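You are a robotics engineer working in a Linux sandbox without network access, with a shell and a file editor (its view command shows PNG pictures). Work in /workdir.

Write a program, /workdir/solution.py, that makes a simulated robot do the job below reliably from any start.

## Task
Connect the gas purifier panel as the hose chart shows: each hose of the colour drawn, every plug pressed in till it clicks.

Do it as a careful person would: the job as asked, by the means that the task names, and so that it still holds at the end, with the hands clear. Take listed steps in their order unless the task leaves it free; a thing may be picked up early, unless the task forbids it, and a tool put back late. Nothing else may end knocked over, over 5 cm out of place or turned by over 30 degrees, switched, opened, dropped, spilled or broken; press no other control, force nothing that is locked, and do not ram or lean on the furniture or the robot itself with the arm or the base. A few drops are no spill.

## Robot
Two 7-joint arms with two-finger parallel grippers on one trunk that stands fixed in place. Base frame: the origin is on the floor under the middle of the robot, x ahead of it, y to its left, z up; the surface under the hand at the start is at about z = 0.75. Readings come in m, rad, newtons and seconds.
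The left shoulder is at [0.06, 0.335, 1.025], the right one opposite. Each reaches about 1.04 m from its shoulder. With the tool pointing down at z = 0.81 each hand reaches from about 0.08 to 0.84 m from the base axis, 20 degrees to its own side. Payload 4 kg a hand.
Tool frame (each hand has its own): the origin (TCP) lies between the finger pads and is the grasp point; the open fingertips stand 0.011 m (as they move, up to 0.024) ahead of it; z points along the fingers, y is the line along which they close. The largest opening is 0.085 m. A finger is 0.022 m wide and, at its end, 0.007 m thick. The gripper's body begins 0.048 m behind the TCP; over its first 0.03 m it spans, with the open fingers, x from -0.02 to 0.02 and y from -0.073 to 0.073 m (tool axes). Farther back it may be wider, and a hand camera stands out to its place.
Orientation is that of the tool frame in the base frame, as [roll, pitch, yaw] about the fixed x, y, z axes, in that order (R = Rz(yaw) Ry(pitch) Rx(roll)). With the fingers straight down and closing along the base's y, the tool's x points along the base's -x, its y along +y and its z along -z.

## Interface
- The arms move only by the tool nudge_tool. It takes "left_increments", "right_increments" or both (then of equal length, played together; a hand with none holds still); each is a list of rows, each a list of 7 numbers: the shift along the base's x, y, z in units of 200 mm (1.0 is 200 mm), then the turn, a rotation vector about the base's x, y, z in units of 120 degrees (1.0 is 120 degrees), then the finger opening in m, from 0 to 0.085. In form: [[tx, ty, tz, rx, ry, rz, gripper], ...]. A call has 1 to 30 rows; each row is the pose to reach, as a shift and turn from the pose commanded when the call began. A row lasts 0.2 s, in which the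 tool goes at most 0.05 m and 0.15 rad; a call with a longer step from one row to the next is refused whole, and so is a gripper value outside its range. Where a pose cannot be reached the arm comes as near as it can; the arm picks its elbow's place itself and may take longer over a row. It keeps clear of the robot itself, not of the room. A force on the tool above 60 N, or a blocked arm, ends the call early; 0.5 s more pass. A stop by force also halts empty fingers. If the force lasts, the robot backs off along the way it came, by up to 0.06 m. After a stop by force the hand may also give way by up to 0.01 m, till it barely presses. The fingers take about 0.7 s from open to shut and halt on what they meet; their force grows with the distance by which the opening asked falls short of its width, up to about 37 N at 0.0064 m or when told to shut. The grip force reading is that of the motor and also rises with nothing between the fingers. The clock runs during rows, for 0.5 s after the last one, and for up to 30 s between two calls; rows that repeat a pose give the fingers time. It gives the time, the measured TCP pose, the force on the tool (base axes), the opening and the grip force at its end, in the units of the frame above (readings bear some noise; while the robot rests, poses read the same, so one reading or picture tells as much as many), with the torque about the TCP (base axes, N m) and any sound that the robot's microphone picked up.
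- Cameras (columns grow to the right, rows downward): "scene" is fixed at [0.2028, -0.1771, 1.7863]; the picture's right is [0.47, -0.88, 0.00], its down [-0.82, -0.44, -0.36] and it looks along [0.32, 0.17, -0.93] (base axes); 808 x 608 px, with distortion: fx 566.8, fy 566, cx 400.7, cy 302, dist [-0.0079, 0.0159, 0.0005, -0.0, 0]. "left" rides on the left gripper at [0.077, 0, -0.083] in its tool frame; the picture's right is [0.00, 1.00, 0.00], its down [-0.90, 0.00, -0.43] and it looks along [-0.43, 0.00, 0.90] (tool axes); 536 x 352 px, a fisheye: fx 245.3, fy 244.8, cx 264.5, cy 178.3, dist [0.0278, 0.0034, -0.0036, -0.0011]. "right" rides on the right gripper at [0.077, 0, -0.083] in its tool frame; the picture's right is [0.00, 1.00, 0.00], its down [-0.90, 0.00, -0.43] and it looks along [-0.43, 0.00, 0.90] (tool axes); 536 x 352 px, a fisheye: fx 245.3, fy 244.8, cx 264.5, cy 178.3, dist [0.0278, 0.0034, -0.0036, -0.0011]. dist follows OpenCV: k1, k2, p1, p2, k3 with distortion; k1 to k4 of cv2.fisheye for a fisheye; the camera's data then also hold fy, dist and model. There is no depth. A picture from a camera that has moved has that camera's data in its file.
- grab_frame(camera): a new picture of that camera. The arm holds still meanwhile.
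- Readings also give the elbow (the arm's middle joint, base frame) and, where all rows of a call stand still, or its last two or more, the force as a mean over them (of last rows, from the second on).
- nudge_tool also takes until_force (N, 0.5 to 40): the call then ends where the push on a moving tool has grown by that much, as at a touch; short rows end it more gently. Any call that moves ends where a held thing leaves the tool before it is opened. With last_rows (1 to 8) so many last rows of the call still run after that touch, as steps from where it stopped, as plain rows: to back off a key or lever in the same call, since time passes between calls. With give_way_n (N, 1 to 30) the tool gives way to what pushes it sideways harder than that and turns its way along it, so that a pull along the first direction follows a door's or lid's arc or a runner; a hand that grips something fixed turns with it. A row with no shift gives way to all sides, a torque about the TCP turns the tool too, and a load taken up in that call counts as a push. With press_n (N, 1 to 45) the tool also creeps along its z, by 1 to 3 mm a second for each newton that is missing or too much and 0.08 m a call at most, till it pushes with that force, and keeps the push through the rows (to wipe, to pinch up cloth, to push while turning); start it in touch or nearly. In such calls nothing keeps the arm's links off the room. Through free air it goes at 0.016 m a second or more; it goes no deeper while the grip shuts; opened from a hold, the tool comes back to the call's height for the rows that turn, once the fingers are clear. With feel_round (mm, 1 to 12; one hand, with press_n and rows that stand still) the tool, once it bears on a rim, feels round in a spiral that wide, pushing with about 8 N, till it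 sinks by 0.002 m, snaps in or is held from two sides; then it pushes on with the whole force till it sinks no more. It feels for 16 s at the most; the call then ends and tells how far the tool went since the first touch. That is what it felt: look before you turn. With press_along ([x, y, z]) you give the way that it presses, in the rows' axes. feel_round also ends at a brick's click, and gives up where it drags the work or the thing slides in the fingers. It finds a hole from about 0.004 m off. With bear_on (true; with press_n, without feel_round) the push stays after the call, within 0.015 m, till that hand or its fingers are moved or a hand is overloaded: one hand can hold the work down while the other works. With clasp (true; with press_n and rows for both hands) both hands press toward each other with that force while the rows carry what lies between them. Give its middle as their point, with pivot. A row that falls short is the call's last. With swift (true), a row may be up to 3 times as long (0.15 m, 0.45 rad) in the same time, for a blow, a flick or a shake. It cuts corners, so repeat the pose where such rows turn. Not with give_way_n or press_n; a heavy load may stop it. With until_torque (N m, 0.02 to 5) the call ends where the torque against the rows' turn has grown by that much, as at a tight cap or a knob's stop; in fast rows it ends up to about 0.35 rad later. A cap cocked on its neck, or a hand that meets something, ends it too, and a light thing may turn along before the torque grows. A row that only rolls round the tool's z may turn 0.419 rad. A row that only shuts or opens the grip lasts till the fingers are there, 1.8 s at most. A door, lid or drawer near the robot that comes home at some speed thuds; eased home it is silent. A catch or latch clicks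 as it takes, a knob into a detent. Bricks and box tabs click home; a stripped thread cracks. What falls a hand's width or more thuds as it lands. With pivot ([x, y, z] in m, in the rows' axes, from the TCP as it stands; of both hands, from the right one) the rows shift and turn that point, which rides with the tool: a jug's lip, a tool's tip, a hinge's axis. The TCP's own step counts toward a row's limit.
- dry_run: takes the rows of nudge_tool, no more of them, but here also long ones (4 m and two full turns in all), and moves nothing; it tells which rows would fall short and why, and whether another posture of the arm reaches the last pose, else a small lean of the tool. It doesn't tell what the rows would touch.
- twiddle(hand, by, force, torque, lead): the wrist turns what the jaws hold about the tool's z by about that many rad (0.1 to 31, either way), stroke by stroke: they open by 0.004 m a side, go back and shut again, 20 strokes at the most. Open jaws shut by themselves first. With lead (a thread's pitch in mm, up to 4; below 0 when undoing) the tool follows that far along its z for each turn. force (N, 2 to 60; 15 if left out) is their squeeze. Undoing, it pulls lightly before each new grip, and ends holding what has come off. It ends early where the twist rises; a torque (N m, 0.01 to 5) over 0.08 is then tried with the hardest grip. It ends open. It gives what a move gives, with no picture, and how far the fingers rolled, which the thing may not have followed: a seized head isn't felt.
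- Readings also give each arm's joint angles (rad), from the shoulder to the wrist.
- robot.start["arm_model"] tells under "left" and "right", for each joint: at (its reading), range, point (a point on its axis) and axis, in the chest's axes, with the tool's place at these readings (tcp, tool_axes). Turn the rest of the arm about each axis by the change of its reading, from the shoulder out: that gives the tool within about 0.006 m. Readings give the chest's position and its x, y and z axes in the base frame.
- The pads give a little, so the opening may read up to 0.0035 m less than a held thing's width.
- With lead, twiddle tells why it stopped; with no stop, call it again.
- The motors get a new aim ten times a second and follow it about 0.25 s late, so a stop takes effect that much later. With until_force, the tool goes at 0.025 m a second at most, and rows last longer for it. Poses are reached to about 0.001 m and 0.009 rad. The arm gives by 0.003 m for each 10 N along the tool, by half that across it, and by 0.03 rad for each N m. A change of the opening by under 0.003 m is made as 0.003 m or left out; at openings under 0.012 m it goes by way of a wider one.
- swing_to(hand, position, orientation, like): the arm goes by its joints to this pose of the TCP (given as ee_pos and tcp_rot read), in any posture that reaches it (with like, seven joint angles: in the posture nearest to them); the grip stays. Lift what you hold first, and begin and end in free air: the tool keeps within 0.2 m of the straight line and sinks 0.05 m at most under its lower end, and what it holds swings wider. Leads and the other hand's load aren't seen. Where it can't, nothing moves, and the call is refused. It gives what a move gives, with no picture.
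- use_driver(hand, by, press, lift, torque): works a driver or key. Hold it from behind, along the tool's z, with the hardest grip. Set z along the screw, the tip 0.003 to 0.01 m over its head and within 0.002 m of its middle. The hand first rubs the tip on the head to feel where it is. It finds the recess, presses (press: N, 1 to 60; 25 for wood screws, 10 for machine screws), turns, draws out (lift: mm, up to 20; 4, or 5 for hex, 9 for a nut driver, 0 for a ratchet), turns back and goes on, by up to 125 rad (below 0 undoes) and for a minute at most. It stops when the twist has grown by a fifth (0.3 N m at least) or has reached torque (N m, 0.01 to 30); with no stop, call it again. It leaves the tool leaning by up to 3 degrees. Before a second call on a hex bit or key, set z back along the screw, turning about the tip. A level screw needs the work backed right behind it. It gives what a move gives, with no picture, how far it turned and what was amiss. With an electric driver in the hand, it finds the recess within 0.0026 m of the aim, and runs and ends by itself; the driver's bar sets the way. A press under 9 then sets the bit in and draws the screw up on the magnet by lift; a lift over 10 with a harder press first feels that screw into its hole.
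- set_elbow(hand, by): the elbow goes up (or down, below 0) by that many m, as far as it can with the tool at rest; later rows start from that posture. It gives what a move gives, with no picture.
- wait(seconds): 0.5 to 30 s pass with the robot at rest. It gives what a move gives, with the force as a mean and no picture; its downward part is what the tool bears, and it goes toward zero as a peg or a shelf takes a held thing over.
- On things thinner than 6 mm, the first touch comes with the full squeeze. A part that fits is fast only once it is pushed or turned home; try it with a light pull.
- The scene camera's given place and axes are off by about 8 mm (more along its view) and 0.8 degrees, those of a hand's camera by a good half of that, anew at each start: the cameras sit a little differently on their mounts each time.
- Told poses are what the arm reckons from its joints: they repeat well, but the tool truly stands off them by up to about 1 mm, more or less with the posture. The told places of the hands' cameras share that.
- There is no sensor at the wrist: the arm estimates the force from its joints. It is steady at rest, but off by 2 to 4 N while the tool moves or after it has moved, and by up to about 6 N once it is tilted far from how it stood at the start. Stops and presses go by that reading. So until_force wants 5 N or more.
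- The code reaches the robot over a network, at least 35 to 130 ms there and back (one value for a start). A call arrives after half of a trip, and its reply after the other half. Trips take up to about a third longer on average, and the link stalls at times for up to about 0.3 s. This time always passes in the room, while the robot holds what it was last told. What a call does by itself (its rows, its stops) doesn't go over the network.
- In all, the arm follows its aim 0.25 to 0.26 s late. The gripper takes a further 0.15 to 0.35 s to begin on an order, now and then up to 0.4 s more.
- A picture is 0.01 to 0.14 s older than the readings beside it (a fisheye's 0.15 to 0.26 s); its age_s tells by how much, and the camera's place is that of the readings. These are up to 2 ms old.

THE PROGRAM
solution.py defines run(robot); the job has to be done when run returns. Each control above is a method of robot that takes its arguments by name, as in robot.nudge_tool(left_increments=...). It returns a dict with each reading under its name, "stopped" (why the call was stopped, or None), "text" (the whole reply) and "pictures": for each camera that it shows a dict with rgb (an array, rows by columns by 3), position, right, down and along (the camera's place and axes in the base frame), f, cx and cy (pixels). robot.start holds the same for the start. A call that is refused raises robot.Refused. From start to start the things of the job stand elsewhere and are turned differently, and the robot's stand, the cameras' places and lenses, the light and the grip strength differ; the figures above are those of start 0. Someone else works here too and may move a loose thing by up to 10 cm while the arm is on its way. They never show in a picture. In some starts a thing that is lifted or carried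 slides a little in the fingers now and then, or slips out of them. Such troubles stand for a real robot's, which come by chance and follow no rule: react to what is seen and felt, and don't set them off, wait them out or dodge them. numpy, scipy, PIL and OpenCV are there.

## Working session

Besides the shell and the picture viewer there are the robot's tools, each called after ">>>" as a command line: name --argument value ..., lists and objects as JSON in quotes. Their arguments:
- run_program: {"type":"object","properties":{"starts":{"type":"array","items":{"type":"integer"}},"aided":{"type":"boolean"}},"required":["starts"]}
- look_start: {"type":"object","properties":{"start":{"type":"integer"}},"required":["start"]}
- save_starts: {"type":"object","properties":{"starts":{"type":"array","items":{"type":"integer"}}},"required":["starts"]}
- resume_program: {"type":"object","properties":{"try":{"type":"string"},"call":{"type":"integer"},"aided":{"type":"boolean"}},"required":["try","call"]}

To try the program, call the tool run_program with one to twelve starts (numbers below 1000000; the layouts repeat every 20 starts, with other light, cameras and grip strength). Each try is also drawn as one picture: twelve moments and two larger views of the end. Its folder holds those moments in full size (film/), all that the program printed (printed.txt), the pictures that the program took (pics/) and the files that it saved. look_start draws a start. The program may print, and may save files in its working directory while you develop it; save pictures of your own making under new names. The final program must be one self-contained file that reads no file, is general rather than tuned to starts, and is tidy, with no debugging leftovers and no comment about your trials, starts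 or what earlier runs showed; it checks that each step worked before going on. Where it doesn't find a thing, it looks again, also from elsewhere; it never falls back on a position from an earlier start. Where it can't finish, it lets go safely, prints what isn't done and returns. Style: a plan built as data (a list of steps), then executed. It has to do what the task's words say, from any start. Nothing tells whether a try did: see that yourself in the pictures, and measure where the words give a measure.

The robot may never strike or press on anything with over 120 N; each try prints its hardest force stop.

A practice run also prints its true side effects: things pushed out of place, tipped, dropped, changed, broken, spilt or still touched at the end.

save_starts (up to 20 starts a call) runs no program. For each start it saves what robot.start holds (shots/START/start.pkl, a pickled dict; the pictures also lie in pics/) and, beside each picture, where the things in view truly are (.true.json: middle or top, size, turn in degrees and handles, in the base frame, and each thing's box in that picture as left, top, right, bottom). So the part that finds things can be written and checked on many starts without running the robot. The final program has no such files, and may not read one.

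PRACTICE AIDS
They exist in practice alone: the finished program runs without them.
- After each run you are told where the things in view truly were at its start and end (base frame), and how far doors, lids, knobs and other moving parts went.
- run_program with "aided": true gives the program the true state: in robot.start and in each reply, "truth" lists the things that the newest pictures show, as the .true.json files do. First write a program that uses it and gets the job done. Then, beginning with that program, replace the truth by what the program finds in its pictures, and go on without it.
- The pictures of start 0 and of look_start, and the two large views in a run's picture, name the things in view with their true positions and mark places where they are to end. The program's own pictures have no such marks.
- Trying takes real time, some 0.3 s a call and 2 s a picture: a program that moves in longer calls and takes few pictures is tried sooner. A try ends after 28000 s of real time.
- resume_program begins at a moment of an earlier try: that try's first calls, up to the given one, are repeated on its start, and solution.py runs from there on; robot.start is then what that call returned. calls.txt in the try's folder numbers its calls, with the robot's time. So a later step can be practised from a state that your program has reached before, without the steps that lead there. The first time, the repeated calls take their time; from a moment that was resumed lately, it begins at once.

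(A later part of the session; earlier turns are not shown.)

```bash
cd /workdir && cat mk.sh && cat src/a_base.py
```

```text
#!/bin/bash
# usage: mk.sh 'RESUME=("019_start6",55); STOP=3'
cd /workdir; (cat src/[a-d]_*.py src/rec.py src/dev.py; echo 'RESUME=STOP=EXPERIMENT=None'; echo "$1") > solution.py; python3 -m py_compile solution.py
"""Connect the gas purifier panel as its hose chart shows.

The plugs lie flat but have to go in upright. So one hand lifts a hose by one plug, the other hand catches the
hanging plug from above, and the first hand lets go and catches its own plug the same way. Then both hands carry
the hose to the panel and press one plug after the other in till it clicks. All is measured with the hand cameras.
"""
import copy
from collections import namedtuple

import cv2
import numpy as np
from scipy.optimize import least_squares
from scipy.spatial.transform import Rotation

HANDS = ("left", "right")
SIDE = {"left": 1, "right": -1}
OTHER = {"left": "right", "right": "left"}
UP = np.array([0.0, 0.0, 1.0])

# The panel: its sockets as (forward, left) from its middle, in m.
TABLE_Z = 0.75
PANEL_HEIGHT = 0.04
PANEL_HALF = np.array([0.109, 0.178])
SOCKETS = {
    "HELIUM": (0.066, 0.150), "HYDROGEN": (0.0, 0.150), "AIR": (-0.066, 0.150),
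    "OXYGEN IN": (0.078, 0.078), "MOISTURE IN": (0.026, 0.078),
    "DUST IN": (-0.026, 0.078), "CARBON IN": (-0.078, 0.078),
    "OXYGEN OUT": (0.078, -0.078), "MOISTURE OUT": (0.026, -0.078),
    "DUST OUT": (-0.026, -0.078), "CARBON OUT": (-0.078, -0.078),
    "CARRIER": (0.066, -0.150), "FUEL": (0.0, -0.150), "FLAME": (-0.066, -0.150),
}
LAYOUT = np.array(list(SOCKETS.values()))

# A plug: a coloured cylinder with a metal pin in front and the hose behind. Its place is that cylinder's middle.
PLUG_RADIUS = 0.0075
PLUG_HALF = 0.013
PLUG_TIP = 0.025
HOSE_LENGTH = 0.26
# Each colour's least and greatest hue, and its saturation.
COLOURS = {"brown": (0.21, 0.56, 0.31), "red": (-0.2, 0.21, 0.6), "blue": (0.15, 0.62, 0.38)}


class Trouble(Exception):
    """A step did not work."""


# ---------------------------------------------------------------- geometry

def unit(v):
    v = np.asarray(v, float)
    return v / np.linalg.norm(v)


def turn(vector):
    return cv2.Rodrigues(np.asarray(vector, float))[0]


def turn_between(start, end):
    return Rotation.from_matrix(end @ start.T).as_rotvec()


def wrap(angle):
    return (angle + np.pi) % (2 * np.pi) - np.pi


def heading(degrees):
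    return np.array([np.cos(np.radians(degrees)), np.sin(np.radians(degrees)), 0.0])


def lean(azimuth, tilt, axis=-UP):
    """Tool axes with the fingers `tilt` degrees off `axis`, the wrist and the camera toward `azimuth`."""
    out = heading(azimuth)
    out = unit(out - axis * (out @ axis))
    sin, cos = np.sin(np.radians(tilt)), np.cos(np.radians(tilt))
    x, z = out * cos + axis * sin, axis * cos - out * sin
    return np.column_stack([x, np.cross(z, x), z])


def on_panel(panel, places):
    """Base coordinates of places on the top of a panel given as (x, y, z, yaw)."""
    places = np.asarray(places, float)
    flat = np.concatenate([places, np.zeros(places.shape[:-1] + (1,))], -1)
    return flat @ turn(UP * panel[3]).T + panel[:3]


def panel_place(panel, points):
    return ((np.asarray(points) - panel[:3]) @ turn(UP * panel[3]))[..., :2]


# ---------------------------------------------------------------- the robot

class Arm:
    """One arm's kinematics, used to choose postures that keep its joints off their limits."""

    def __init__(self, hand, start):
        model, chest = start["arm_model"][hand], np.array(start["chest position"])
        self.side = SIDE[hand]
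        self.at, self.range = np.array(model["at"]), np.array(model["range"])
        self.points = np.array(model["point"]) + chest
        self.axes = np.array([unit(axis) for axis in model["axis"]])
        self.tcp, self.tool = np.array(model["tcp"]) + chest, np.array(model["tool_axes"]).T
        self.shoulder, elbow, wrist = self.points[[1, 3, 5]]
        self.upper, self.fore = np.linalg.norm(elbow - self.shoulder), np.linalg.norm(wrist - elbow)
        self.hand = np.linalg.norm(self.tcp - wrist)

    def forward(self, joints):
        rot, shift, points, axes = np.eye(3), np.zeros(3), [], []
        for point, axis, angle in zip(self.points, self.axes, joints - self.at):
            points.append(rot @ point + shift)
            axes.append(rot @ axis)
            step = turn(axes[-1] * angle)
            rot, shift = step @ rot, step @ (shift - points[-1]) + points[-1]
        return rot @ self.tcp + shift, rot @ self.tool, np.array(points), np.array(axes)

    def reaches(self, position, rot):
        return np.linalg.norm(position - self.hand * rot[:, 2] - self.shoulder) < self.upper + self.fore - 0.02

    def elbow(self, position, rot, swivel):
        """Where the elbow lies when it is turned `swivel` degrees outward, and the way it goes on from there."""
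        line = position - self.hand * rot[:, 2] - self.shoulder
        length, line = np.linalg.norm(line), unit(line)
        along = (self.upper ** 2 - self.fore ** 2 + length ** 2) / (2 * length)
        bend = turn(-line * self.side * np.radians(swivel)) @ unit(UP - line * line[2])
        return self.shoulder + line * along + bend * np.sqrt(max(self.upper ** 2 - along ** 2, 0)), np.cross(line, bend)

    def solve(self, position, rot, swivel):
        """Joint angles with the elbow `swivel` degrees outward and the wrist bent backward."""
        elbow, round_line = self.elbow(position, rot, swivel)
        joints = np.array([0, 1.1, -1.2, 1.6, 1.4, 0.9, 2.0])
        for _ in range(100):
            at, tool, points, axes = self.forward(joints)
            error = np.r_[position - at, 0.3 * turn_between(tool, rot), round_line @ (elbow - points[3])]
            if np.linalg.norm(error) < 3e-4:
                if wrap(joints[5]) > 0:
                    joints[4:] = joints[4] + np.pi, -joints[5], joints[6] + np.pi
                return wrap(joints)
            swing = np.r_[np.cross(axes[:3], points[3] - points[:3]) @ round_line, np.zeros(4)]
            jacobian = np.vstack([np.cross(axes, at - points).T, 0.3 * axes.T, swing])
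            change = jacobian.T @ np.linalg.solve(jacobian @ jacobian.T + 1e-5 * np.eye(7), error)
            joints += change * min(1, 0.4 / np.abs(change).max())
        return None

    def posture(self, position, rot):
        for swivel in (60, 45, 75, 30):
            joints = self.solve(position, rot, swivel)
            if joints is not None and np.all((joints > self.range[:, 0] + 0.1) & (joints < self.range[:, 1] - 0.1)):
                return joints
        return None


class Rig:
    """Moves the hands to poses given in the base frame, and takes their pictures."""

    ROW_TURN = 0.14
    MOST_ROWS = 30

    def __init__(self, robot):
        self.robot, self.reading = robot, robot.start
        self.arms = {hand: Arm(hand, robot.start) for hand in HANDS}
        self.opening = {hand: min(self.width(hand), 0.085) for hand in HANDS}
        self.mount = {hand: np.zeros(6) for hand in HANDS}
        self.white = {hand: np.ones(3) for hand in HANDS}

    def pose(self, hand):
        rot = Rotation.from_euler("xyz", self.reading[hand + "_tcp_rot"]).as_matrix()
        return np.array(self.reading[hand + "_ee_pos"], float), rot

    def is_at(self, hand, position, rot):
        at, tool = self.pose(hand)
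        return np.linalg.norm(at - position) < 0.005 and np.linalg.norm(turn_between(tool, rot)) < 0.04

    def width(self, hand):
        return self.reading[hand + "_width"]

    def heard(self, sound):
        return sound in str(self.reading.get("heard"))

    def path(self, legs, step):
        """Rows of poses along legs, each leg {hand: (position, rot, opening)} with None for what stays."""
        now = {hand: (*self.pose(hand), self.opening[hand]) for leg in legs for hand in leg}
        rows = []
        for leg in legs:
            goal = {hand: tuple(old if new is None else new for old, new in zip(now[hand], leg.get(hand, [None] * 3)))
                    for hand in now}
            shift = {hand: goal[hand][0] - now[hand][0] for hand in now}
            spin = {hand: turn_between(now[hand][1], goal[hand][1]) for hand in now}
            count = 1 + int(max(max(np.linalg.norm(shift[hand]) / step, np.linalg.norm(spin[hand]) / self.ROW_TURN)
                                for hand in now))
            rows += [{hand: (now[hand][0] + shift[hand] * k / count, turn(spin[hand] * k / count) @ now[hand][1],
                             goal[hand][2]) for hand in now} for k in range(1, count + 1)]
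            now = goal
        return rows

    def play(self, rows, **options):
        """Run rows of poses in one call. True if the hands reached the last one."""
        increments = {}
        for hand in rows[0]:
            at, tool = self.pose(hand)
            increments[hand + "_increments"] = [
                [*((position - at) / 0.2), *(turn_between(tool, rot) / np.radians(120)), opening]
                for position, rot, opening in (row[hand] for row in rows)]
            self.opening[hand] = rows[-1][hand][2]
        self.reading = self.robot.nudge_tool(**increments, **options)
        return not self.reading["stopped"] and all(self.is_at(hand, *goal[:2]) for hand, goal in rows[-1].items())

    def move(self, *legs, step=0.04, rest=0, **options):
        """Go along legs, and once more toward where an arm fell short. True if the hands arrived."""
        rows = self.path(legs, step)
        rows += [rows[-1]] * rest
        for first in range(0, len(rows), self.MOST_ROWS):
            part = rows[first:first + self.MOST_ROWS]
            if self.play(part, **options):
                continue
            if self.reading["stopped"]:
                return False
            for hand in part[-1]:
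                self.ease(hand)
            if not self.play((self.path(part[-1:], step) + part[-1:])[:self.MOST_ROWS], **options):
                return False
        return True

    def ease(self, hand):
        """Lower an elbow that has crept up: the wrist then comes straight, and the hand follows badly."""
        drop = self.reading[hand + "_elbow"][2] - self.arms[hand].elbow(*self.pose(hand), 75)[0][2]
        if drop > 0.04 and self.reading[hand + "_joint angles"][5] > -0.65:
            self.reading = self.robot.set_elbow(hand=hand, by=-drop)

    def grip(self, hand, opening):
        self.opening[hand] = opening
        self.reading = self.robot.nudge_tool(**{hand + "_increments": [[0, 0, 0, 0, 0, 0, opening]]})

    def press(self, hand, force, spin=np.zeros(3), **options):
        """Press straight down with shut fingers, turning the hand by `spin` meanwhile."""
        rows = [[0, 0, 0, *(spin * share / np.radians(120)), 0] for share in (0.25, 0.5, 0.75, 1, 1)]
        self.reading = self.robot.nudge_tool(**{hand + "_increments": rows}, press_n=force, press_along=[0, 0, -1],
                                             **options)

    def swing(self, hand, position, rot):
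        """Go to a pose by the joints, into a posture that leaves room to work. True if it was reached."""
        joints = self.arms[hand].posture(position, rot)
        if joints is None:
            return False
        try:
            self.reading = self.robot.swing_to(hand=hand, position=list(position), like=list(joints),
                                               orientation=list(Rotation.from_matrix(rot).as_euler("xyz")))
        except self.robot.Refused:
            return False
        return self.is_at(hand, position, rot)

    def wait(self, seconds):
        self.reading = self.robot.wait(seconds=seconds)

    def look(self, hand):
        picture = self.robot.grab_frame(camera=hand)["pictures"][hand]
        return View(picture, hand, self.white[hand]).mounted(self.mount[hand])
```

```bash
cd /workdir && cat src/d_job.py
```

```text
# ---------------------------------------------------------------- the job

class Job:
    GRIP_AT = np.array([0.002, 0.0, 0.02])      # where a caught plug's middle lies in the tool frame
    GRIP_TILT = 35                              # degrees between the fingers and a caught plug
    PRESS = 26                                  # N
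    TROUBLES = 8                                # how many are put up with for one hose
    ASKEW = "held, but not fit for plugging in"
    # Poses for looking with both hands: ahead of the robot, aside of the panel, height, azimuth and tilt.
    TABLE_LOOKS = [(0.45, 0.22, 0.99, 180, 0), (0.68, 0.24, 0.98, 180, 0), (0.55, 0.36, 0.98, 180, 0),
                   (0.38, 0.11, 0.99, 180, 0), (0.60, 0.11, 0.99, 180, 0)]

    def __init__(self, robot):
        self.rig = Rig(robot)
        self.panel = self.station = None
        self.lying = {colour: [] for colour in COLOURS}
        self.held = dict.fromkeys(HANDS)
        self.seated = {}

    def socket(self, name):
        return on_panel(self.panel, SOCKETS[name])

    # ---- moving about

    def holds(self, hand):
        return 0.010 < self.rig.width(hand) < 0.0185

    def holding(self):
        """The hands that still hold a plug."""
        for hand in HANDS:
            if not self.holds(hand):
                self.held[hand] = None
        return [hand for hand in HANDS if self.held[hand] is not None]

    def go(self, *legs, **options):
        """Move the hands. It is a trouble if they lose a plug on the way or do not arrive."""
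        before = self.holding()
        arrived = self.rig.move(*legs, **options)
        if self.holding() != before:
            raise Trouble("a plug slipped out of the fingers")
        if not arrived:
            raise Trouble(f"a hand did not get to its place ({self.rig.reading['stopped'] or 'out of reach'})")

    def rest_pose(self, hand):
        return np.array([0.44, self.panel[1] + SIDE[hand] * 0.22, 1.02]), lean(SIDE[hand] * 150, 20), 0.05

    def rise(self, tethered):
        """Take the hands up from whatever they are near, but no higher than a hose that is plugged in allows."""
        holding, leg = self.holding(), {}
        for hand in HANDS:
            position, rot = self.rig.pose(hand)
            height = 0.96 if holding != [hand] else 0.89 if tethered else 1.11
            if position[2] < height - 0.01:
                leg[hand] = (position + 0.02 * rot[:, 0] * [1, 1, 0] + (height - position[2]) * UP, None, None)
        if leg:
            self.rig.move(leg, step=0.025)

    # ---- looking round

    def look_from(self, ahead, aside, height, azimuth, tilt):
        self.go({hand: (np.array([ahead, self.panel[1] + side * aside, height]), lean(side * azimuth, tilt), 0.085)
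                 for hand, side in SIDE.items()}, rest=2)
        return [self.rig.look(hand) for hand in HANDS]

    def take_posture(self):
        """Bring the wrists round so that the hand cameras ride on the robot's side and look ahead."""
        for hand, side in SIDE.items():
            places = np.array([(0.44, 0.27, 1.03), (0.50, 0.33, 1.08), (0.40, 0.36, 1.10)]) * [1, side, 1]
            if not any(self.rig.swing(hand, place, lean(180, 0)) for place in places):
                raise Trouble(f"the {hand} arm does not get into its working posture")

    def survey(self):
        """Find the panel, calibrate the cameras on its sockets and find the hoses."""
        rig = self.rig
        for closer in (0.0, 0.03, -0.03):
            self.panel = np.zeros(4)
            views = self.look_from(0.48 + closer, 0.13 - closer / 2, 0.99 - closer, 180, 0)
            self.panel, fit = find_panel(views)
            note("panel", self.panel, fit)
            if fit < 0.3:
                continue
            views += self.look_from(*self.TABLE_LOOKS[0]) + self.look_from(*self.TABLE_LOOKS[1])
            views += self.look_from(self.panel[0], 0.12, 0.93, 105, 30)
            views += self.look_from(self.panel[0] + 0.01, 0.12, 0.90, 175, 28)
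            found = calibrate(views, self.panel)
            if found is not None:
                break
        else:
            raise Trouble("the panel is not to be seen")
        self.panel, rig.mount = found
        views = [view.mounted(rig.mount[view.hand]) for view in views]
        for hand in HANDS:
            rig.white[hand] = white_of([view for view in views if view.hand == hand], self.panel)
        for view in views:
            view.rgb = view.rgb / rig.white[view.hand]
        for colour in COLOURS:
            self.lying[colour] = self.choices(views[:6], colour)
            note("choices", colour, [plug.place.round(3).tolist() for plug in self.lying[colour]])
        self.station = np.array([max(0.37, self.panel[0] - 0.19), 0.5 * self.panel[1], 0.90])

    def loose_plugs(self, view, colour, radius):
        """The plugs of a colour that lie on the table or the panel in a view, each with how awkward it is to take."""
        found = []
        for level in (0.0, PANEL_HEIGHT):
            for plug in lying_plugs(view, colour, TABLE_Z + level + PLUG_RADIUS, radius):
                ahead, aside = place = panel_place(self.panel, plug.place)
                gap = np.linalg.norm(np.maximum(abs(place) - PANEL_HALF, 0))
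                sight = unit(plug.place - view.position)
                standing = [self.socket(name) + PLUG_HALF * UP - plug.place for name in self.seated]
                if (gap < 0.005) != (level > 0) or any(np.linalg.norm(np.cross(sight, way)) < 0.014 for way in standing):
                    continue
                by_panel = 0.8 + (abs(aside) < 0.08) if level else 15 * max(0.0, 0.055 - gap)
                by_chart = 2 * max(0.0, 0.29 - abs(aside)) if ahead > 0.09 else 0.0
                found.append((crowding(view, plug) + by_panel + by_chart - plug.place[0], plug))
        return found

    def choices(self, views, colour):
        """The loose plugs of a colour that two views agree on, the one to take first in front."""
        found = [(np.linalg.norm(plug.place - view.position), cost, plug)
                 for view in views for cost, plug in self.loose_plugs(view, colour, 0.24)
                 if any(confirms(other, colour, plug) for other in views if other is not view)]
        chosen = []
        for _, cost, plug in sorted(found, key=lambda item: item[0]):
            if all(np.linalg.norm(plug.place - other.place) > 0.012 for _, other in chosen):
                chosen.append((cost, plug))
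        return [plug for _, plug in sorted(chosen, key=lambda item: item[0])]

    def search(self, colour):
        """Look over the table again, from one place after another, till a loose plug of the colour shows."""
        views = self.look_from(*self.TABLE_LOOKS[0])
        for pose in self.TABLE_LOOKS[1:]:
            views += self.look_from(*pose)
            self.lying[colour] = self.choices(views, colour)
            if self.lying[colour]:
                return
        raise Trouble(f"no loose {colour} hose is in sight")

    def inspect(self):
        """Look at the panel: a socket that shows as free is not connected, whatever was heard."""
        views = self.look_from(self.panel[0] - 0.04, 0.13, 0.98, 180, 0)
        for name, colour in list(self.seated.items()):
            socket = self.socket(name)
            if any(find_socket(view, socket, 0.002) is not None
                   and view.sample(view.tint(colour), socket[None])[0] < 0.3 for view in views):
                print(f"the plug has come out of {name}")
                del self.seated[name]

    # ---- taking a hose off the table

    def pick_pose(self, hand, plug, above, opening=None):
        azimuth = np.degrees(np.arctan2(plug.axis[1], plug.axis[0])) + 180 * (plug.axis[0] > 0)
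        for tilt in range(0, 31, 3):
            rot = lean(azimuth, tilt)
            position = plug.place - 0.018 * rot[:, 2]
            position[2] = plug.place[2] - 0.005 - 0.023 * rot[2, 2] - 0.011 * rot[2, 0]
            if self.rig.arms[hand].reaches(position + 0.08 * UP, rot):
                break
        return position + above * UP, rot, opening

    def forget(self, colour, plug, within):
        self.lying[colour] = [other for other in self.lying[colour]
                              if np.linalg.norm(other.place - plug.place) > within]

    def fetch(self, colour):
        """Take a hose of the colour by one plug, and lift it till it hangs free."""
        rig = self.rig
        if not self.lying[colour]:
            self.search(colour)
        seen = self.lying[colour].pop(0)
        hand = "left" if seen.place[1] > 0.5 * self.panel[1] else "right"
        self.go({hand: self.pick_pose(hand, seen, 0.2, 0.05), OTHER[hand]: self.rest_pose(OTHER[hand])},
                {hand: self.pick_pose(hand, seen, 0.09)}, rest=2)
        near = [(cost + 5 * apart, plug) for cost, plug in self.loose_plugs(rig.look(hand), colour, 0.12)
                for apart in [np.linalg.norm(plug.place - seen.place)]
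                if apart < (0.035 if plug.match[0] > 0.9 else 0.012)]
        if not near:
            self.lying[colour] = []
            raise Trouble(f"the {colour} plug is no longer where it was")
        plug = min(near, key=lambda item: item[0])[1]
        note("lying", plug)
        self.go({hand: self.pick_pose(hand, plug, 0.06, 0.03)}, {hand: self.pick_pose(hand, plug, 0.035)}, step=0.02)
        rig.move({hand: self.pick_pose(hand, plug, 0)}, step=0.005, until_force=12)
        if rig.pose(hand)[0][2] > self.pick_pose(hand, plug, 0.008)[0][2]:
            raise Trouble(f"something is in the way of the fingers at the {colour} plug")
        rig.grip(hand, 0)
        if not self.holds(hand):
            rig.grip(hand, 0.03)
            raise Trouble(f"the fingers missed the {colour} plug")
        self.held[hand] = self.ASKEW
        self.forget(colour, plug, 0.055)
        top = np.array([min(plug.place[0] + 0.02, 0.72), plug.place[1], 1.12])
        front = np.array([self.station[0] + 0.03, plug.place[1], 1.145])
        self.go({hand: self.pick_pose(hand, plug, 0.12)}, {hand: (top, lean(SIDE[hand] * 165, 28), None)},
                {hand: (front, lean(SIDE[hand] * 130, 25), None)}, step=0.035)

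    def put_down(self, tethered):
        """Lay down what the hands hold, and take them away from it."""
        holding = self.holding()
        if not holding:
            return
        if tethered:
            low = {hand: (np.r_[self.rig.pose(hand)[0][:2], 0.85], None, None) for hand in holding}
        else:
            low = {hand: (np.array([self.station[0], self.station[1] + SIDE[hand] * 0.07, 0.81]),
                          lean(SIDE[hand] * 115, 25), None) for hand in holding}
            self.rig.move({hand: (np.r_[position[:2], self.rig.pose(hand)[0][2]], rot, None)
                           for hand, (position, rot, _) in low.items()})
        self.rig.move(low, step=0.02, until_force=15)
        for hand in holding:
            self.rig.grip(hand, 0.05)
        self.rise(tethered)

    # ---- getting both plugs upright into the hands

    def hang_pose(self, hand):
        aside, above = (0.07, 0.245) if self.held[hand] is self.ASKEW else (0.045, 0.215)
        return self.station + [-0.025, SIDE[hand] * aside, above], lean(SIDE[hand] * 115, 28), None

    def watch_pose(self, hand, aside, above=0.05):
        return self.station + [0.13, SIDE[hand] * aside, above], lean(SIDE[hand] * 88, 40), 0.05

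    def catch_pose(self, hand, plug, back):
        rot = lean(SIDE[hand] * 115, self.GRIP_TILT, plug.axis)
        out = unit(rot[:, 0] - plug.axis * (rot[:, 0] @ plug.axis))
        return plug.place - rot @ self.GRIP_AT + back * out, rot, None

    def watch(self, colour, hand):
        """Let the hose come to rest in the other hand. Gives two views and the plug that hangs in them."""
        rig, holder = self.rig, OTHER[hand]
        self.go({holder: self.hang_pose(holder), hand: self.watch_pose(hand, 0.14)}, {hand: self.watch_pose(hand, 0.035)})
        for _ in range(3):
            rig.wait(5.5)
            views = [rig.look(holder), rig.look(hand)]
            plug = hanging_plug(views, colour, rig.pose(holder)[0])
            if plug is None:
                self.go({hand: self.watch_pose(hand, 0.14, 0.09)}, rest=2)
                views[0] = rig.look(hand)
                plug = hanging_plug(views, colour, rig.pose(holder)[0])
            if plug is not None and np.linalg.norm(plug.place - self.station) < 0.045:
                return views, plug
            shift = 0.02 * UP if plug is None else self.station - plug.place
            self.go({holder: (rig.pose(holder)[0] + shift, None, None), hand: self.watch_pose(hand, 0.035)})
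        self.put_down(False)
        raise Trouble(f"no {colour} plug is to be seen hanging")

    def catch(self, colour, hand):
        """Take the plug that hangs from the other hand, so that its pin points out of the fingers."""
        rig = self.rig
        views, plug = self.watch(colour, hand)
        note("hanging", plug)
        self.go({hand: self.watch_pose(hand, 0.13)}, {hand: self.catch_pose(hand, plug, 0.12)})
        rig.ease(hand)
        self.go({hand: self.catch_pose(hand, plug, 0.045)}, rest=2)
        plug = fit_plug(views + [rig.look(hand)], colour, plug.place, plug.axis, [0.005] * 3 + [0.2] * 3)
        note("hanging2", plug)
        try:
            if plug.match[-1] < 0.7 or plug.match.mean() < 0.7:
                raise Trouble(f"the {colour} plug does not hang still")
            self.go({hand: self.catch_pose(hand, plug, 0)}, step=0.02, rest=2)
            between = fit_plug([rig.look(hand)], colour, plug.place, plug.axis, [0.002] * 3 + [0.02] * 3)
            note("between", between, None, 1000 * rig.pose(hand)[1].T @ (between.place - plug.place))
            if between.match[0] < 0.6 or np.linalg.norm(between.place - plug.place) > 0.005:
                raise Trouble(f"the {colour} plug gave way to the hand")
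            position, rot = rig.pose(hand)
            rig.grip(hand, 0)
            if not self.holds(hand):
                rig.grip(hand, 0.05)
                raise Trouble(f"the fingers missed the hanging {colour} plug")
        except Trouble:
            rig.move({hand: self.catch_pose(hand, plug, 0.12)})
            raise
        self.held[hand] = Plug(rot.T @ (plug.place - position) * [1, 0, 1], unit(rot.T @ plug.axis * [1, 0, 1]), None)
        note("held", self.held[hand], hand)

    def let_hang(self, hand):
        """Let go of a plug, so that it hangs from the other hand."""
        side = SIDE[hand]
        low = self.station + [0, side * 0.09, 0.06]
        self.go({OTHER[hand]: self.hang_pose(OTHER[hand]), hand: (low, lean(side * 115, 30), None)})
        self.rig.grip(hand, 0.05)
        self.go({hand: (low + [-0.02, side * 0.07, 0.02], None, None)})

    # ---- plugging in

    def plug_pose(self, hand, socket, above, plug=None):
        """The pose that sets the held plug upright, its tip so far above a socket, the camera over free room."""
        plug = plug or self.held[hand]
        ahead, aside = SOCKETS[socket]
        azimuth = SIDE[hand] * (175 if aside * SIDE[hand] < 0 else 105 if ahead == 0 else 140)
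        rot = lean(azimuth + np.degrees(self.panel[3]), np.degrees(np.arctan2(plug.axis[0], plug.axis[2])))
        return self.socket(socket) + above * UP - rot @ (plug.place + PLUG_TIP * plug.axis), rot, None

    def beside(self, hand, socket, above):
        """For a hand that holds the other end: out of the way of the work at a socket, with the hose slack."""
        if self.held[hand] is None:
            return {}
        return {hand: (self.socket(socket) + [0, SIDE[hand] * 0.16, above], lean(SIDE[hand] * 110, 35), None)}

    def sits_well(self, colour, hand):
        """Look at the plug in the fingers, and allow for a small slide. False if it is out of place."""
        view, (position, rot), held = self.rig.look(hand), self.rig.pose(hand), self.held[hand]
        place, axis = position + rot @ held.place, rot @ held.axis
        frame = np.column_stack([np.cross(rot[:, 1], axis), rot[:, 1], axis])
        plug = fit_plug([view], colour, place, axis, [0.0003, 0.001, 0.006, 0.02, 0.02, 0.02], frame)
        slide = (plug.place - place) @ axis
        note("hover", held, hand, f"slide {1000 * slide:.1f} match {plug.match[0]:.2f}")
        if abs(slide) > 0.002:
            self.held[hand] = held._replace(place=held.place + slide * held.axis)
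        return plug.match[0] > 0.35 and -0.004 < slide < 0.007

    def plug_in(self, colour, hand, socket):
        """Press the held plug into a socket till it clicks, and let go of it."""
        other = OTHER[hand]
        self.go({hand: self.plug_pose(hand, socket, 0.06 if self.held[other] is None else 0.11),
                 **self.beside(other, socket, 0.17)})
        self.rig.ease(hand)
        for spiral in (7, 11):
            self.go({hand: self.plug_pose(hand, socket, 0.014), **self.beside(other, socket, 0.09)}, step=0.03, rest=2)
            if not self.sits_well(colour, hand):
                break
            self.go({hand: self.plug_pose(hand, socket, 0.002)})
            if self.press_home(hand, socket, spiral):
                self.seated[socket] = colour
                self.let_go(hand, socket)
                return
            self.go({hand: self.plug_pose(hand, socket, 0.035)}, step=0.015)
        self.held[hand] = self.ASKEW
        raise Trouble(f"the plug did not click into {socket}")

    def press_home(self, hand, socket, spiral):
        """Feel for the socket and press; rock a plug that sticks halfway. True if it clicked."""
        rig = self.rig
        rig.press(hand, self.PRESS, feel_round=spiral)
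        for degrees in (-5, 10, 5, -15, -4):
            position, rot = rig.pose(hand)
            depth = self.plug_pose(hand, socket, 0)[0][2] - position[2]
            note("pressed", round(1000 * depth, 1), rig.reading.get("heard"))
            if rig.heard("snap") or not 0.004 < depth < 0.016 or not self.holds(hand):
                break
            rig.press(hand, self.PRESS, rot[:, 1] * np.radians(degrees), pivot=list(self.socket(socket) - position))
        return rig.heard("snap")

    def let_go(self, hand, socket):
        """Open the fingers and back away, so that the hose slips out between them."""
        self.rig.grip(hand, 0.032)
        self.held[hand] = None
        position, rot = self.rig.pose(hand)
        position += rot[:, 1] * (rot[:, 1] @ (self.socket(socket) - position))
        out = unit(rot[:, 0] * [1, 1, 0])
        self.go({hand: (position + 0.025 * out + 0.012 * UP, None, None)},
                {hand: (position + 0.06 * out + 0.07 * UP, None, None)}, step=0.02)
        self.go({hand: (position + [-0.08, SIDE[hand] * 0.10, 0.16], None, None)})

    def unplug(self, hand, socket):
        """Pull a plug out again, so that the hose can be taken up afresh."""
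        tilt = np.radians(self.GRIP_TILT)
        plug = Plug(self.GRIP_AT, np.array([np.sin(tilt), 0, np.cos(tilt)]), None)
        position, rot, _ = self.plug_pose(hand, socket, PLUG_HALF - PLUG_TIP, plug)
        out = unit(rot[:, 0] * [1, 1, 0])
        self.go({hand: (position + 0.07 * out + 0.15 * UP, rot, 0.032), **self.beside(OTHER[hand], socket, 0.09)})
        self.rig.ease(hand)
        self.go({hand: (position + 0.06 * out + 0.07 * UP, rot, None)},
                {hand: (position + 0.025 * out + 0.012 * UP, rot, None)}, step=0.02)
        self.go({hand: (position, rot, None)}, step=0.005, until_force=15)
        self.rig.grip(hand, 0)
        if not self.holds(hand):
            self.rig.grip(hand, 0.032)
            raise Trouble(f"the fingers missed the plug in {socket}")
        self.held[hand] = self.ASKEW
        del self.seated[socket]
        self.rig.move({hand: (position + 0.05 * UP, None, None)}, step=0.01)
        self.rise(False)

    # ---- one hose

    def advance(self, colour, ends):
        """Do next what the state of the hands and the hose calls for."""
        holding = self.holding()
        askew = [hand for hand in holding if self.held[hand] is self.ASKEW]
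        seated = [hand for hand in HANDS if ends[hand] in self.seated]
        if seated and holding and not askew:
            self.plug_in(colour, holding[0], ends[holding[0]])
        elif seated:
            self.unplug(seated[0], ends[seated[0]])
        elif not holding:
            self.fetch(colour)
        elif len(holding) == 1:
            self.catch(colour, OTHER[holding[0]])
        elif askew:
            self.let_hang(askew[0])
        else:
            first = min(HANDS, key=lambda hand: abs(SOCKETS[ends[hand]][1]))
            self.plug_in(colour, first, ends[first])

    def connect(self, colour, *sockets):
        """Join two sockets by a hose of the colour, unless they are joined."""
        ends = dict(zip(HANDS, sorted(sockets, key=lambda name: -SOCKETS[name][1])))
        troubles = 0
        while self.open_ends(sockets) and troubles < self.TROUBLES:
            checkpoint(self)
            try:
                self.advance(colour, ends)
            except (Trouble, self.rig.robot.Refused) as trouble:
                print(f"{sockets[0]} to {sockets[1]}: {trouble}")
                troubles += 1
                self.rise(len(self.open_ends(sockets)) == 1)
        self.put_down(len(self.open_ends(sockets)) == 1)

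    def open_ends(self, sockets):
        return [name for name in sockets if name not in self.seated]

    def park(self):
        self.go({hand: self.rest_pose(hand) for hand in HANDS})


# The hose chart, from the far sockets to the near ones, so that the hands never reach over hoses that are plugged in.
CHART = [
    ("brown", "OXYGEN OUT", "CARRIER"),
    ("brown", "OXYGEN IN", "MOISTURE OUT"),
    ("brown", "HELIUM", "MOISTURE IN"),
    ("blue", "AIR", "DUST IN"),
    ("blue", "DUST OUT", "FLAME"),
    ("red", "CARBON OUT", "FUEL"),
    ("red", "HYDROGEN", "CARBON IN"),
]
ROUND = [(Job.connect, *hose) for hose in CHART] + [(Job.inspect,)]
# The second round only makes up for what the first has left open.
PLAN = [(Job.take_posture,), (Job.survey,)] + ROUND + ROUND + [(Job.park,)]


def run(robot):
    job = Job(robot)
    try:
        for step, *arguments in PLAN:
            step(job, *arguments)
    except (Trouble, robot.Refused) as trouble:
        print(f"giving up: {trouble}")
    for colour, *sockets in CHART:
        if job.open_ends(sockets):
            print(f"not done: the {colour} hose from {sockets[0]} to {sockets[1]}")
```

```bash
cd /workdir && cat src/b_view.py src/c_plug.py
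```

```text
# ---------------------------------------------------------------- pictures

class View:
    """A picture of a hand's fisheye camera, with that camera's place."""

    def __init__(self, picture, hand, white=1.0):
        self.hand = hand
        self.rgb = (np.asarray(picture["rgb"]) / white).astype(np.float32)
        self.grey = self.rgb.mean(2)
        self.position = np.array(picture["position"], float)
        left, _, right = np.linalg.svd(np.column_stack([picture["right"], picture["down"], picture["along"]]))
        self.axes = left @ right
        self.focal = np.array([picture["f"], picture.get("fy", picture["f"])])
        self.centre = np.array([picture["cx"], picture["cy"]])
        self.lens = np.r_[np.array(picture["dist"], float)[3::-1], 1]

    def mounted(self, error):
        """The same view with the camera shifted and turned by the error of its mount."""
        view = copy.copy(self)
        view.position = self.position + self.axes @ error[:3]
        view.axes = self.axes @ turn(error[3:])
        return view

    def project(self, points):
        local = (np.asarray(points, float) - self.position) @ self.axes
        radius = np.hypot(local[..., 0], local[..., 1]) + 1e-12
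        angle = np.minimum(np.arctan2(radius, local[..., 2]), 1.45)
        scale = angle * np.polyval(self.lens, angle * angle) / radius
        return local[..., :2] * scale[..., None] * self.focal + self.centre

    def sample(self, image, points):
        return sample(image, self.project(points))

    def pixels_per_metre(self, points):
        return self.focal[0] / np.linalg.norm(points - self.position, axis=-1)

    def chroma(self, colour):
        """How far each pixel is from grey toward the colour, and how bright it is in that colour."""
        red, green, blue = np.moveaxis(cv2.GaussianBlur(self.rgb, (0, 0), 0.6), 2, 0)
        strong, middle, weak = (blue, green, red) if colour == "blue" else (red, green, blue)
        low, high, _ = COLOURS[colour]
        hue = (middle - weak) / np.maximum(strong - weak, 1)
        gate = np.clip(np.minimum(hue - low, high - hue) / 0.08 + 0.5, 0, 1)
        return gate * np.maximum(strong - middle, 0), strong

    def tint(self, colour):
        """1 where the picture has a plug's colour, 0 where it has not."""
        chroma, bright = self.chroma(colour)
        return np.clip(chroma / (bright + 12) / COLOURS[colour][2] * 1.6 - 0.3, 0, 1)


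def sample(image, pixels):
    flat = np.asarray(pixels, np.float32).reshape(-1, 2)
    width = min(len(flat), 4096)
    padded = np.pad(flat, ((0, -len(flat) % width), (0, 0))).reshape(-1, width, 2)
    values = cv2.remap(image, padded, None, cv2.INTER_LINEAR)
    return values.reshape((-1,) + image.shape[2:])[:len(flat)].reshape(np.shape(pixels)[:-1] + image.shape[2:])


def level_grid(x_range, y_range, z, step):
    x, y = np.meshgrid(np.arange(*x_range, step), np.arange(*y_range, step), indexing="ij")
    return np.stack([x, y, np.full_like(x, z)], -1)


def socket_pattern(step):
    """A socket from above: a dark hole within a dark ring."""
    half = int(0.012 / step)
    radius = np.hypot(*np.mgrid[-half:half + 1, -half:half + 1]) * step
    hole = np.clip((0.0035 - radius) / step + 0.5, 0, 1)
    ring = np.clip((0.0013 - abs(radius - 0.009)) / step + 0.5, 0, 1)
    return cv2.GaussianBlur((1 - hole - 0.75 * ring).astype(np.float32), (0, 0), 0.0006 / step)


def find_panel(views):
    """The panel's rough pose, from where the layout of its sockets fits best, and how well it fits (0 to 1)."""
    step, z = 0.001, TABLE_Z + PANEL_HEIGHT
    grid, pattern = level_grid((0.25, 0.95), (-0.45, 0.5), z, step), socket_pattern(step)
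    noise = np.random.default_rng(0).normal(size=grid.shape[:2]).astype(np.float32)
    score = np.max([cv2.matchTemplate(view.sample(view.grey, grid) + noise, pattern, cv2.TM_CCOEFF_NORMED)
                    for view in views], 0)
    score = cv2.dilate(np.pad(np.clip(score, 0, 1) ** 2, len(pattern) // 2), np.ones((9, 9)))
    score = cv2.GaussianBlur(score, (0, 0), 2)[::2, ::2]
    best = (0, None)
    for yaw in np.radians(np.arange(-30, 31, 1.0)):
        offsets = np.round(on_panel([0, 0, 0, yaw], LAYOUT)[:, :2] / (2 * step)).astype(int)
        total = sum(np.roll(score, -offset, (0, 1)) for offset in offsets) / len(offsets)
        i, j = np.unravel_index(total.argmax(), total.shape)
        if total[i, j] > best[0]:
            best = (total[i, j], np.r_[grid[2 * i, 2 * j], yaw])
    return best[1], best[0]


def find_socket(view, place, within):
    """The free socket that the view shows near a place, as a point at that height, or None."""
    step = 0.0004
    pattern = socket_pattern(step)
    reach = int(within / step)
    half = (reach + len(pattern) // 2) * step
    patch = view.sample(view.grey, place + level_grid((-half, half + step / 2), (-half, half + step / 2), 0, step))
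    score = cv2.matchTemplate(patch, pattern, cv2.TM_CCOEFF_NORMED)
    i, j = np.unravel_index(score.argmax(), score.shape)
    if score[i, j] < 0.72 or min(i, j) == 0 or max(i, j) == 2 * reach:
        return None
    fine = [0.5 * (a - c) / (a - 2 * b + c) for a, b, c in (score[i - 1:i + 2, j], score[i, j - 1:j + 2])]
    return place + step * np.array([i - reach + fine[0], j - reach + fine[1], 0])


def calibrate(views, panel):
    """The panel's pose and both cameras' mount errors, fitted to the sockets seen; None if too few agree."""
    def mounted(values):
        return [view.mounted(values[4:10] if view.hand == "left" else values[10:]) for view in views]

    def misfit(values):
        sockets = on_panel(values[:4], LAYOUT)
        pixels = np.array([view.project(sockets) for view in mounted(values)])
        return np.r_[(pixels[which, socket] - found).ravel() / 0.3, (values[2] - panel[2]) / 0.0003,
                     values[4:] / np.tile([0.004] * 3 + [0.008] * 3, 2)]

    values = np.r_[panel, np.zeros(12)]
    for within in (0.015, 0.006):
        seen = [(i, k, view.project(point)) for i, view in enumerate(mounted(values))
                for k, place in enumerate(on_panel(values[:4], LAYOUT))
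                for point in [find_socket(view, place, within)] if point is not None]
        if len(seen) < 12:
            return None
        which, socket, found = (np.array(column) for column in zip(*seen))
        fit = least_squares(misfit, values, loss="soft_l1", x_scale=0.001)
        values = fit.x
    good = np.linalg.norm(fit.fun[:2 * len(seen)].reshape(-1, 2), axis=1) < 4
    if any(sum(views[i].hand == hand for i in which[good]) < 10 for hand in HANDS):
        return None
    return values[:4], {"left": values[4:10], "right": values[10:]}


def white_of(views, panel):
    """The colour cast of a camera, from the grey top of the panel."""
    spots = on_panel(panel, [(a, b) for a in np.linspace(-0.1, 0.1, 9) for b in (-0.172, -0.11, 0.11, 0.172)])
    seen = np.concatenate([view.sample(view.rgb, spots) for view in views])
    seen = seen[seen.min(1) > 0.5 * np.percentile(seen, 90)]
    return np.median(seen / seen[:, 1:2], 0)


# ---------------------------------------------------------------- plugs

Plug = namedtuple("Plug", "place axis match")


def outline(view, place, axis):
    """Points of a plug's coloured outline in a view, and the outline's outward normals in the picture."""
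    sight = view.position - place
    along = sight @ axis
    facing = sight - along * axis
    edge = np.arccos(min(PLUG_RADIUS / np.linalg.norm(facing), 0.9))
    u, v = unit(facing), np.cross(axis, unit(facing))
    points, tangents = [], []
    for sign in (1, -1):
        for level in np.linspace(-0.8, 0.8, 12) * PLUG_HALF:
            points.append(level * axis + PLUG_RADIUS * (u * np.cos(edge) + v * sign * np.sin(edge)))
            tangents.append(axis)
        face_seen = sign * along > PLUG_HALF
        spread = np.linspace(-0.65, 0.65, 12)
        for angle in np.pi + spread[abs(spread) > 0.35] * (np.pi - edge) if face_seen else spread * edge:
            points.append(sign * PLUG_HALF * axis + PLUG_RADIUS * (u * np.cos(angle) + v * np.sin(angle)))
            tangents.append(v * np.cos(angle) - u * np.sin(angle))
    points = place + np.array(points)
    pixels = view.project(points)
    normals = (view.project(points + 1e-4 * np.array(tangents)) - pixels)[:, ::-1] * [1, -1]
    normals /= np.linalg.norm(normals, axis=1, keepdims=True) + 1e-12
    return points, pixels, normals * np.sign(np.sum(normals * (pixels - view.project(place)), 1))[:, None]


def edge_offsets(chroma, pixels, normals, reach):
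    """How far along each normal the colour ends, in pixels, and how sharply."""
    steps = np.arange(-reach - 1, reach + 1.01, 0.25)
    profile = sample(chroma, pixels[:, None] + steps[:, None] * normals[:, None])
    fall, steps = profile[:, :-6] - profile[:, 6:], steps[3:-3]
    peak = (fall * np.exp(-0.5 * (steps / reach) ** 2)).argmax(1)
    weight = np.maximum(fall, 0) ** 2 * (abs(steps - steps[peak][:, None]) <= 1) + 1e-9
    return (weight * steps).sum(1) / weight.sum(1), fall[np.arange(len(fall)), peak]


def fit_plug(views, colour, place, axis, slack, frame=np.eye(3)):
    """Fit a plug to its outline in some views. Slack is how far it may shift (m) and turn (rad) in the frame."""
    chromas = [view.chroma(colour)[0] for view in views]
    total, slack = np.zeros(6), np.array(slack)
    for reach in (0.005, 0.004, 0.003, 0.002, 0.002, 0.0015, 0.0015, 0.0015):
        rows, targets, matches = [np.diag(1 / slack)], [-total / slack], []
        for view, chroma in zip(views, chromas):
            points, pixels, normals = outline(view, place, axis)
            pixel_reach = max(2.0, reach * view.pixels_per_metre(place))
            offsets, sharp = edge_offsets(chroma, pixels, normals, pixel_reach)
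            sure = np.clip(sharp / max(0.5 * np.median(sharp), 4), 0, 1)
            weight = sure / np.sqrt(1 + (offsets / (0.35 * pixel_reach)) ** 2) / 0.6
            motions = [*frame.T, *(np.cross(way, points - place) for way in frame.T)]
            slopes = [np.sum((view.project(points + 1e-4 * motion) - pixels) * normals, 1) / 1e-4 for motion in motions]
            rows.append(np.transpose(slopes) * weight[:, None])
            targets.append(offsets * weight)
            matches.append(np.mean((sure > 0.6) & (abs(offsets) < 1.2)))
        change = np.linalg.lstsq(np.vstack(rows), np.concatenate(targets), rcond=None)[0]
        total += change
        place, axis = place + frame @ change[:3], turn(frame @ change[3:]) @ axis
    return Plug(place, axis, np.array(matches))


def lying_plugs(view, colour, z, radius):
    """The plugs of a colour that lie flat at about a height, in front of a camera that looks down."""
    step = 0.001
    x, y = view.position[:2] + view.axes[:2, 2] * (view.position[2] - z)
    grid = level_grid((x - radius, x + radius), (y - radius, y + radius), z, step)
    tint = view.sample(view.tint(colour), grid)
    offsets = np.moveaxis(np.mgrid[-20:21, -20:21], 0, 2) * step
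    yaws, scores = np.arange(-90, 90, 15), []
    for yaw in yaws:
        along, across = abs(offsets @ heading(yaw)[:2]), abs(offsets @ heading(yaw + 90)[:2])
        body = (along < PLUG_HALF - 0.001) & (across < PLUG_RADIUS - 0.001)
        margin = (along < PLUG_HALF + 0.006) & (across < PLUG_RADIUS + 0.006)
        margin &= (along > PLUG_HALF + 0.002) | (across > PLUG_RADIUS + 0.002)
        scores.append(cv2.filter2D(tint, -1, body / body.sum() - margin / margin.sum()))
    best = np.max(scores, 0)
    plugs = []
    for i, j in np.argwhere((best > 0.5) & (best == cv2.dilate(best, np.ones((15, 15))))):
        axis = heading(yaws[np.argmax([score[i, j] for score in scores])])
        plug = fit_plug([view], colour, grid[i, j], axis, [0.005, 0.005, 0.0003, 0.01, 0.01, 0.3])
        red, _, blue = view.sample(view.rgb, plug.place[None])[0]
        if plug.match[0] > 0.6 and (colour != "brown" or blue > 0.3 * red):
            plugs.append(plug)
    return plugs


def confirms(view, colour, plug):
    """Whether a view shows a plug where another has: what is only printed on the chart fails this."""
    if view.sample(view.chroma(colour)[0], plug.place[None])[0] < 5:
        return False
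    return fit_plug([view], colour, plug.place, plug.axis, [0.001] * 3 + [0.03] * 3).match[0] > 0.7


def crowding(view, plug):
    """How much of the room that the fingers need on both sides of a lying plug is taken (0 to about 1)."""
    side = np.cross(UP, plug.axis)
    along, across = np.meshgrid(np.arange(-0.016, 0.017, 0.002), np.arange(0.011, 0.046, 0.001))
    room = np.array([plug.place + along[..., None] * plug.axis + sign * across[..., None] * side for sign in (1, -1)])
    grey = view.sample(view.grey, room)
    coloured = np.max([view.sample(view.tint(colour), room) for colour in COLOURS], 0)
    dark = grey < 0.45 * np.percentile(grey, 80)
    return np.mean(6 * coloured * (across < 0.027) + 3 * dark * (coloured < 0.1))


def hanging_plug(views, colour, below):
    """The plug that hangs on its hose below a point, from two or more views, or None."""
    step = 0.003
    grid = np.moveaxis(np.mgrid[-0.11:0.11:step, -0.14:0.14:step, -HOSE_LENGTH - 0.05:-0.15:step], 0, 3) + below
    score = np.ones(grid.shape[:3], np.float32)
    for view in views:
        tint = view.tint(colour)
        size = PLUG_RADIUS * view.pixels_per_metre(grid)
        pixels = view.project(grid)
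        blob = np.zeros_like(score)
        for radius in 3.5 * 1.3 ** np.arange(7):
            chosen = abs(np.log(size / radius)) <= np.log(1.3) / 2
            if chosen.any():
                spots = cv2.GaussianBlur(tint, (0, 0), 0.6 * radius) - 0.7 * cv2.GaussianBlur(tint, (0, 0), 2 * radius)
                blob[chosen] = sample(spots, pixels[chosen])
        score *= np.maximum(blob, 0)
    plugs = []
    for _ in range(4):
        peak = np.unravel_index(score.argmax(), score.shape)
        if score[peak] < 0.25 ** len(views):
            break
        plugs.append(fit_plug(views, colour, grid[peak], -UP, [0.01] * 3 + [0.3] * 3))
        score[np.linalg.norm(grid - grid[peak], axis=-1) < 0.02] = 0
    plug = max(plugs, key=lambda plug: plug.match.sum(), default=None)
    return plug if plug is not None and plug.match.min() > 0.45 and plug.match.mean() > 0.6 else None
```

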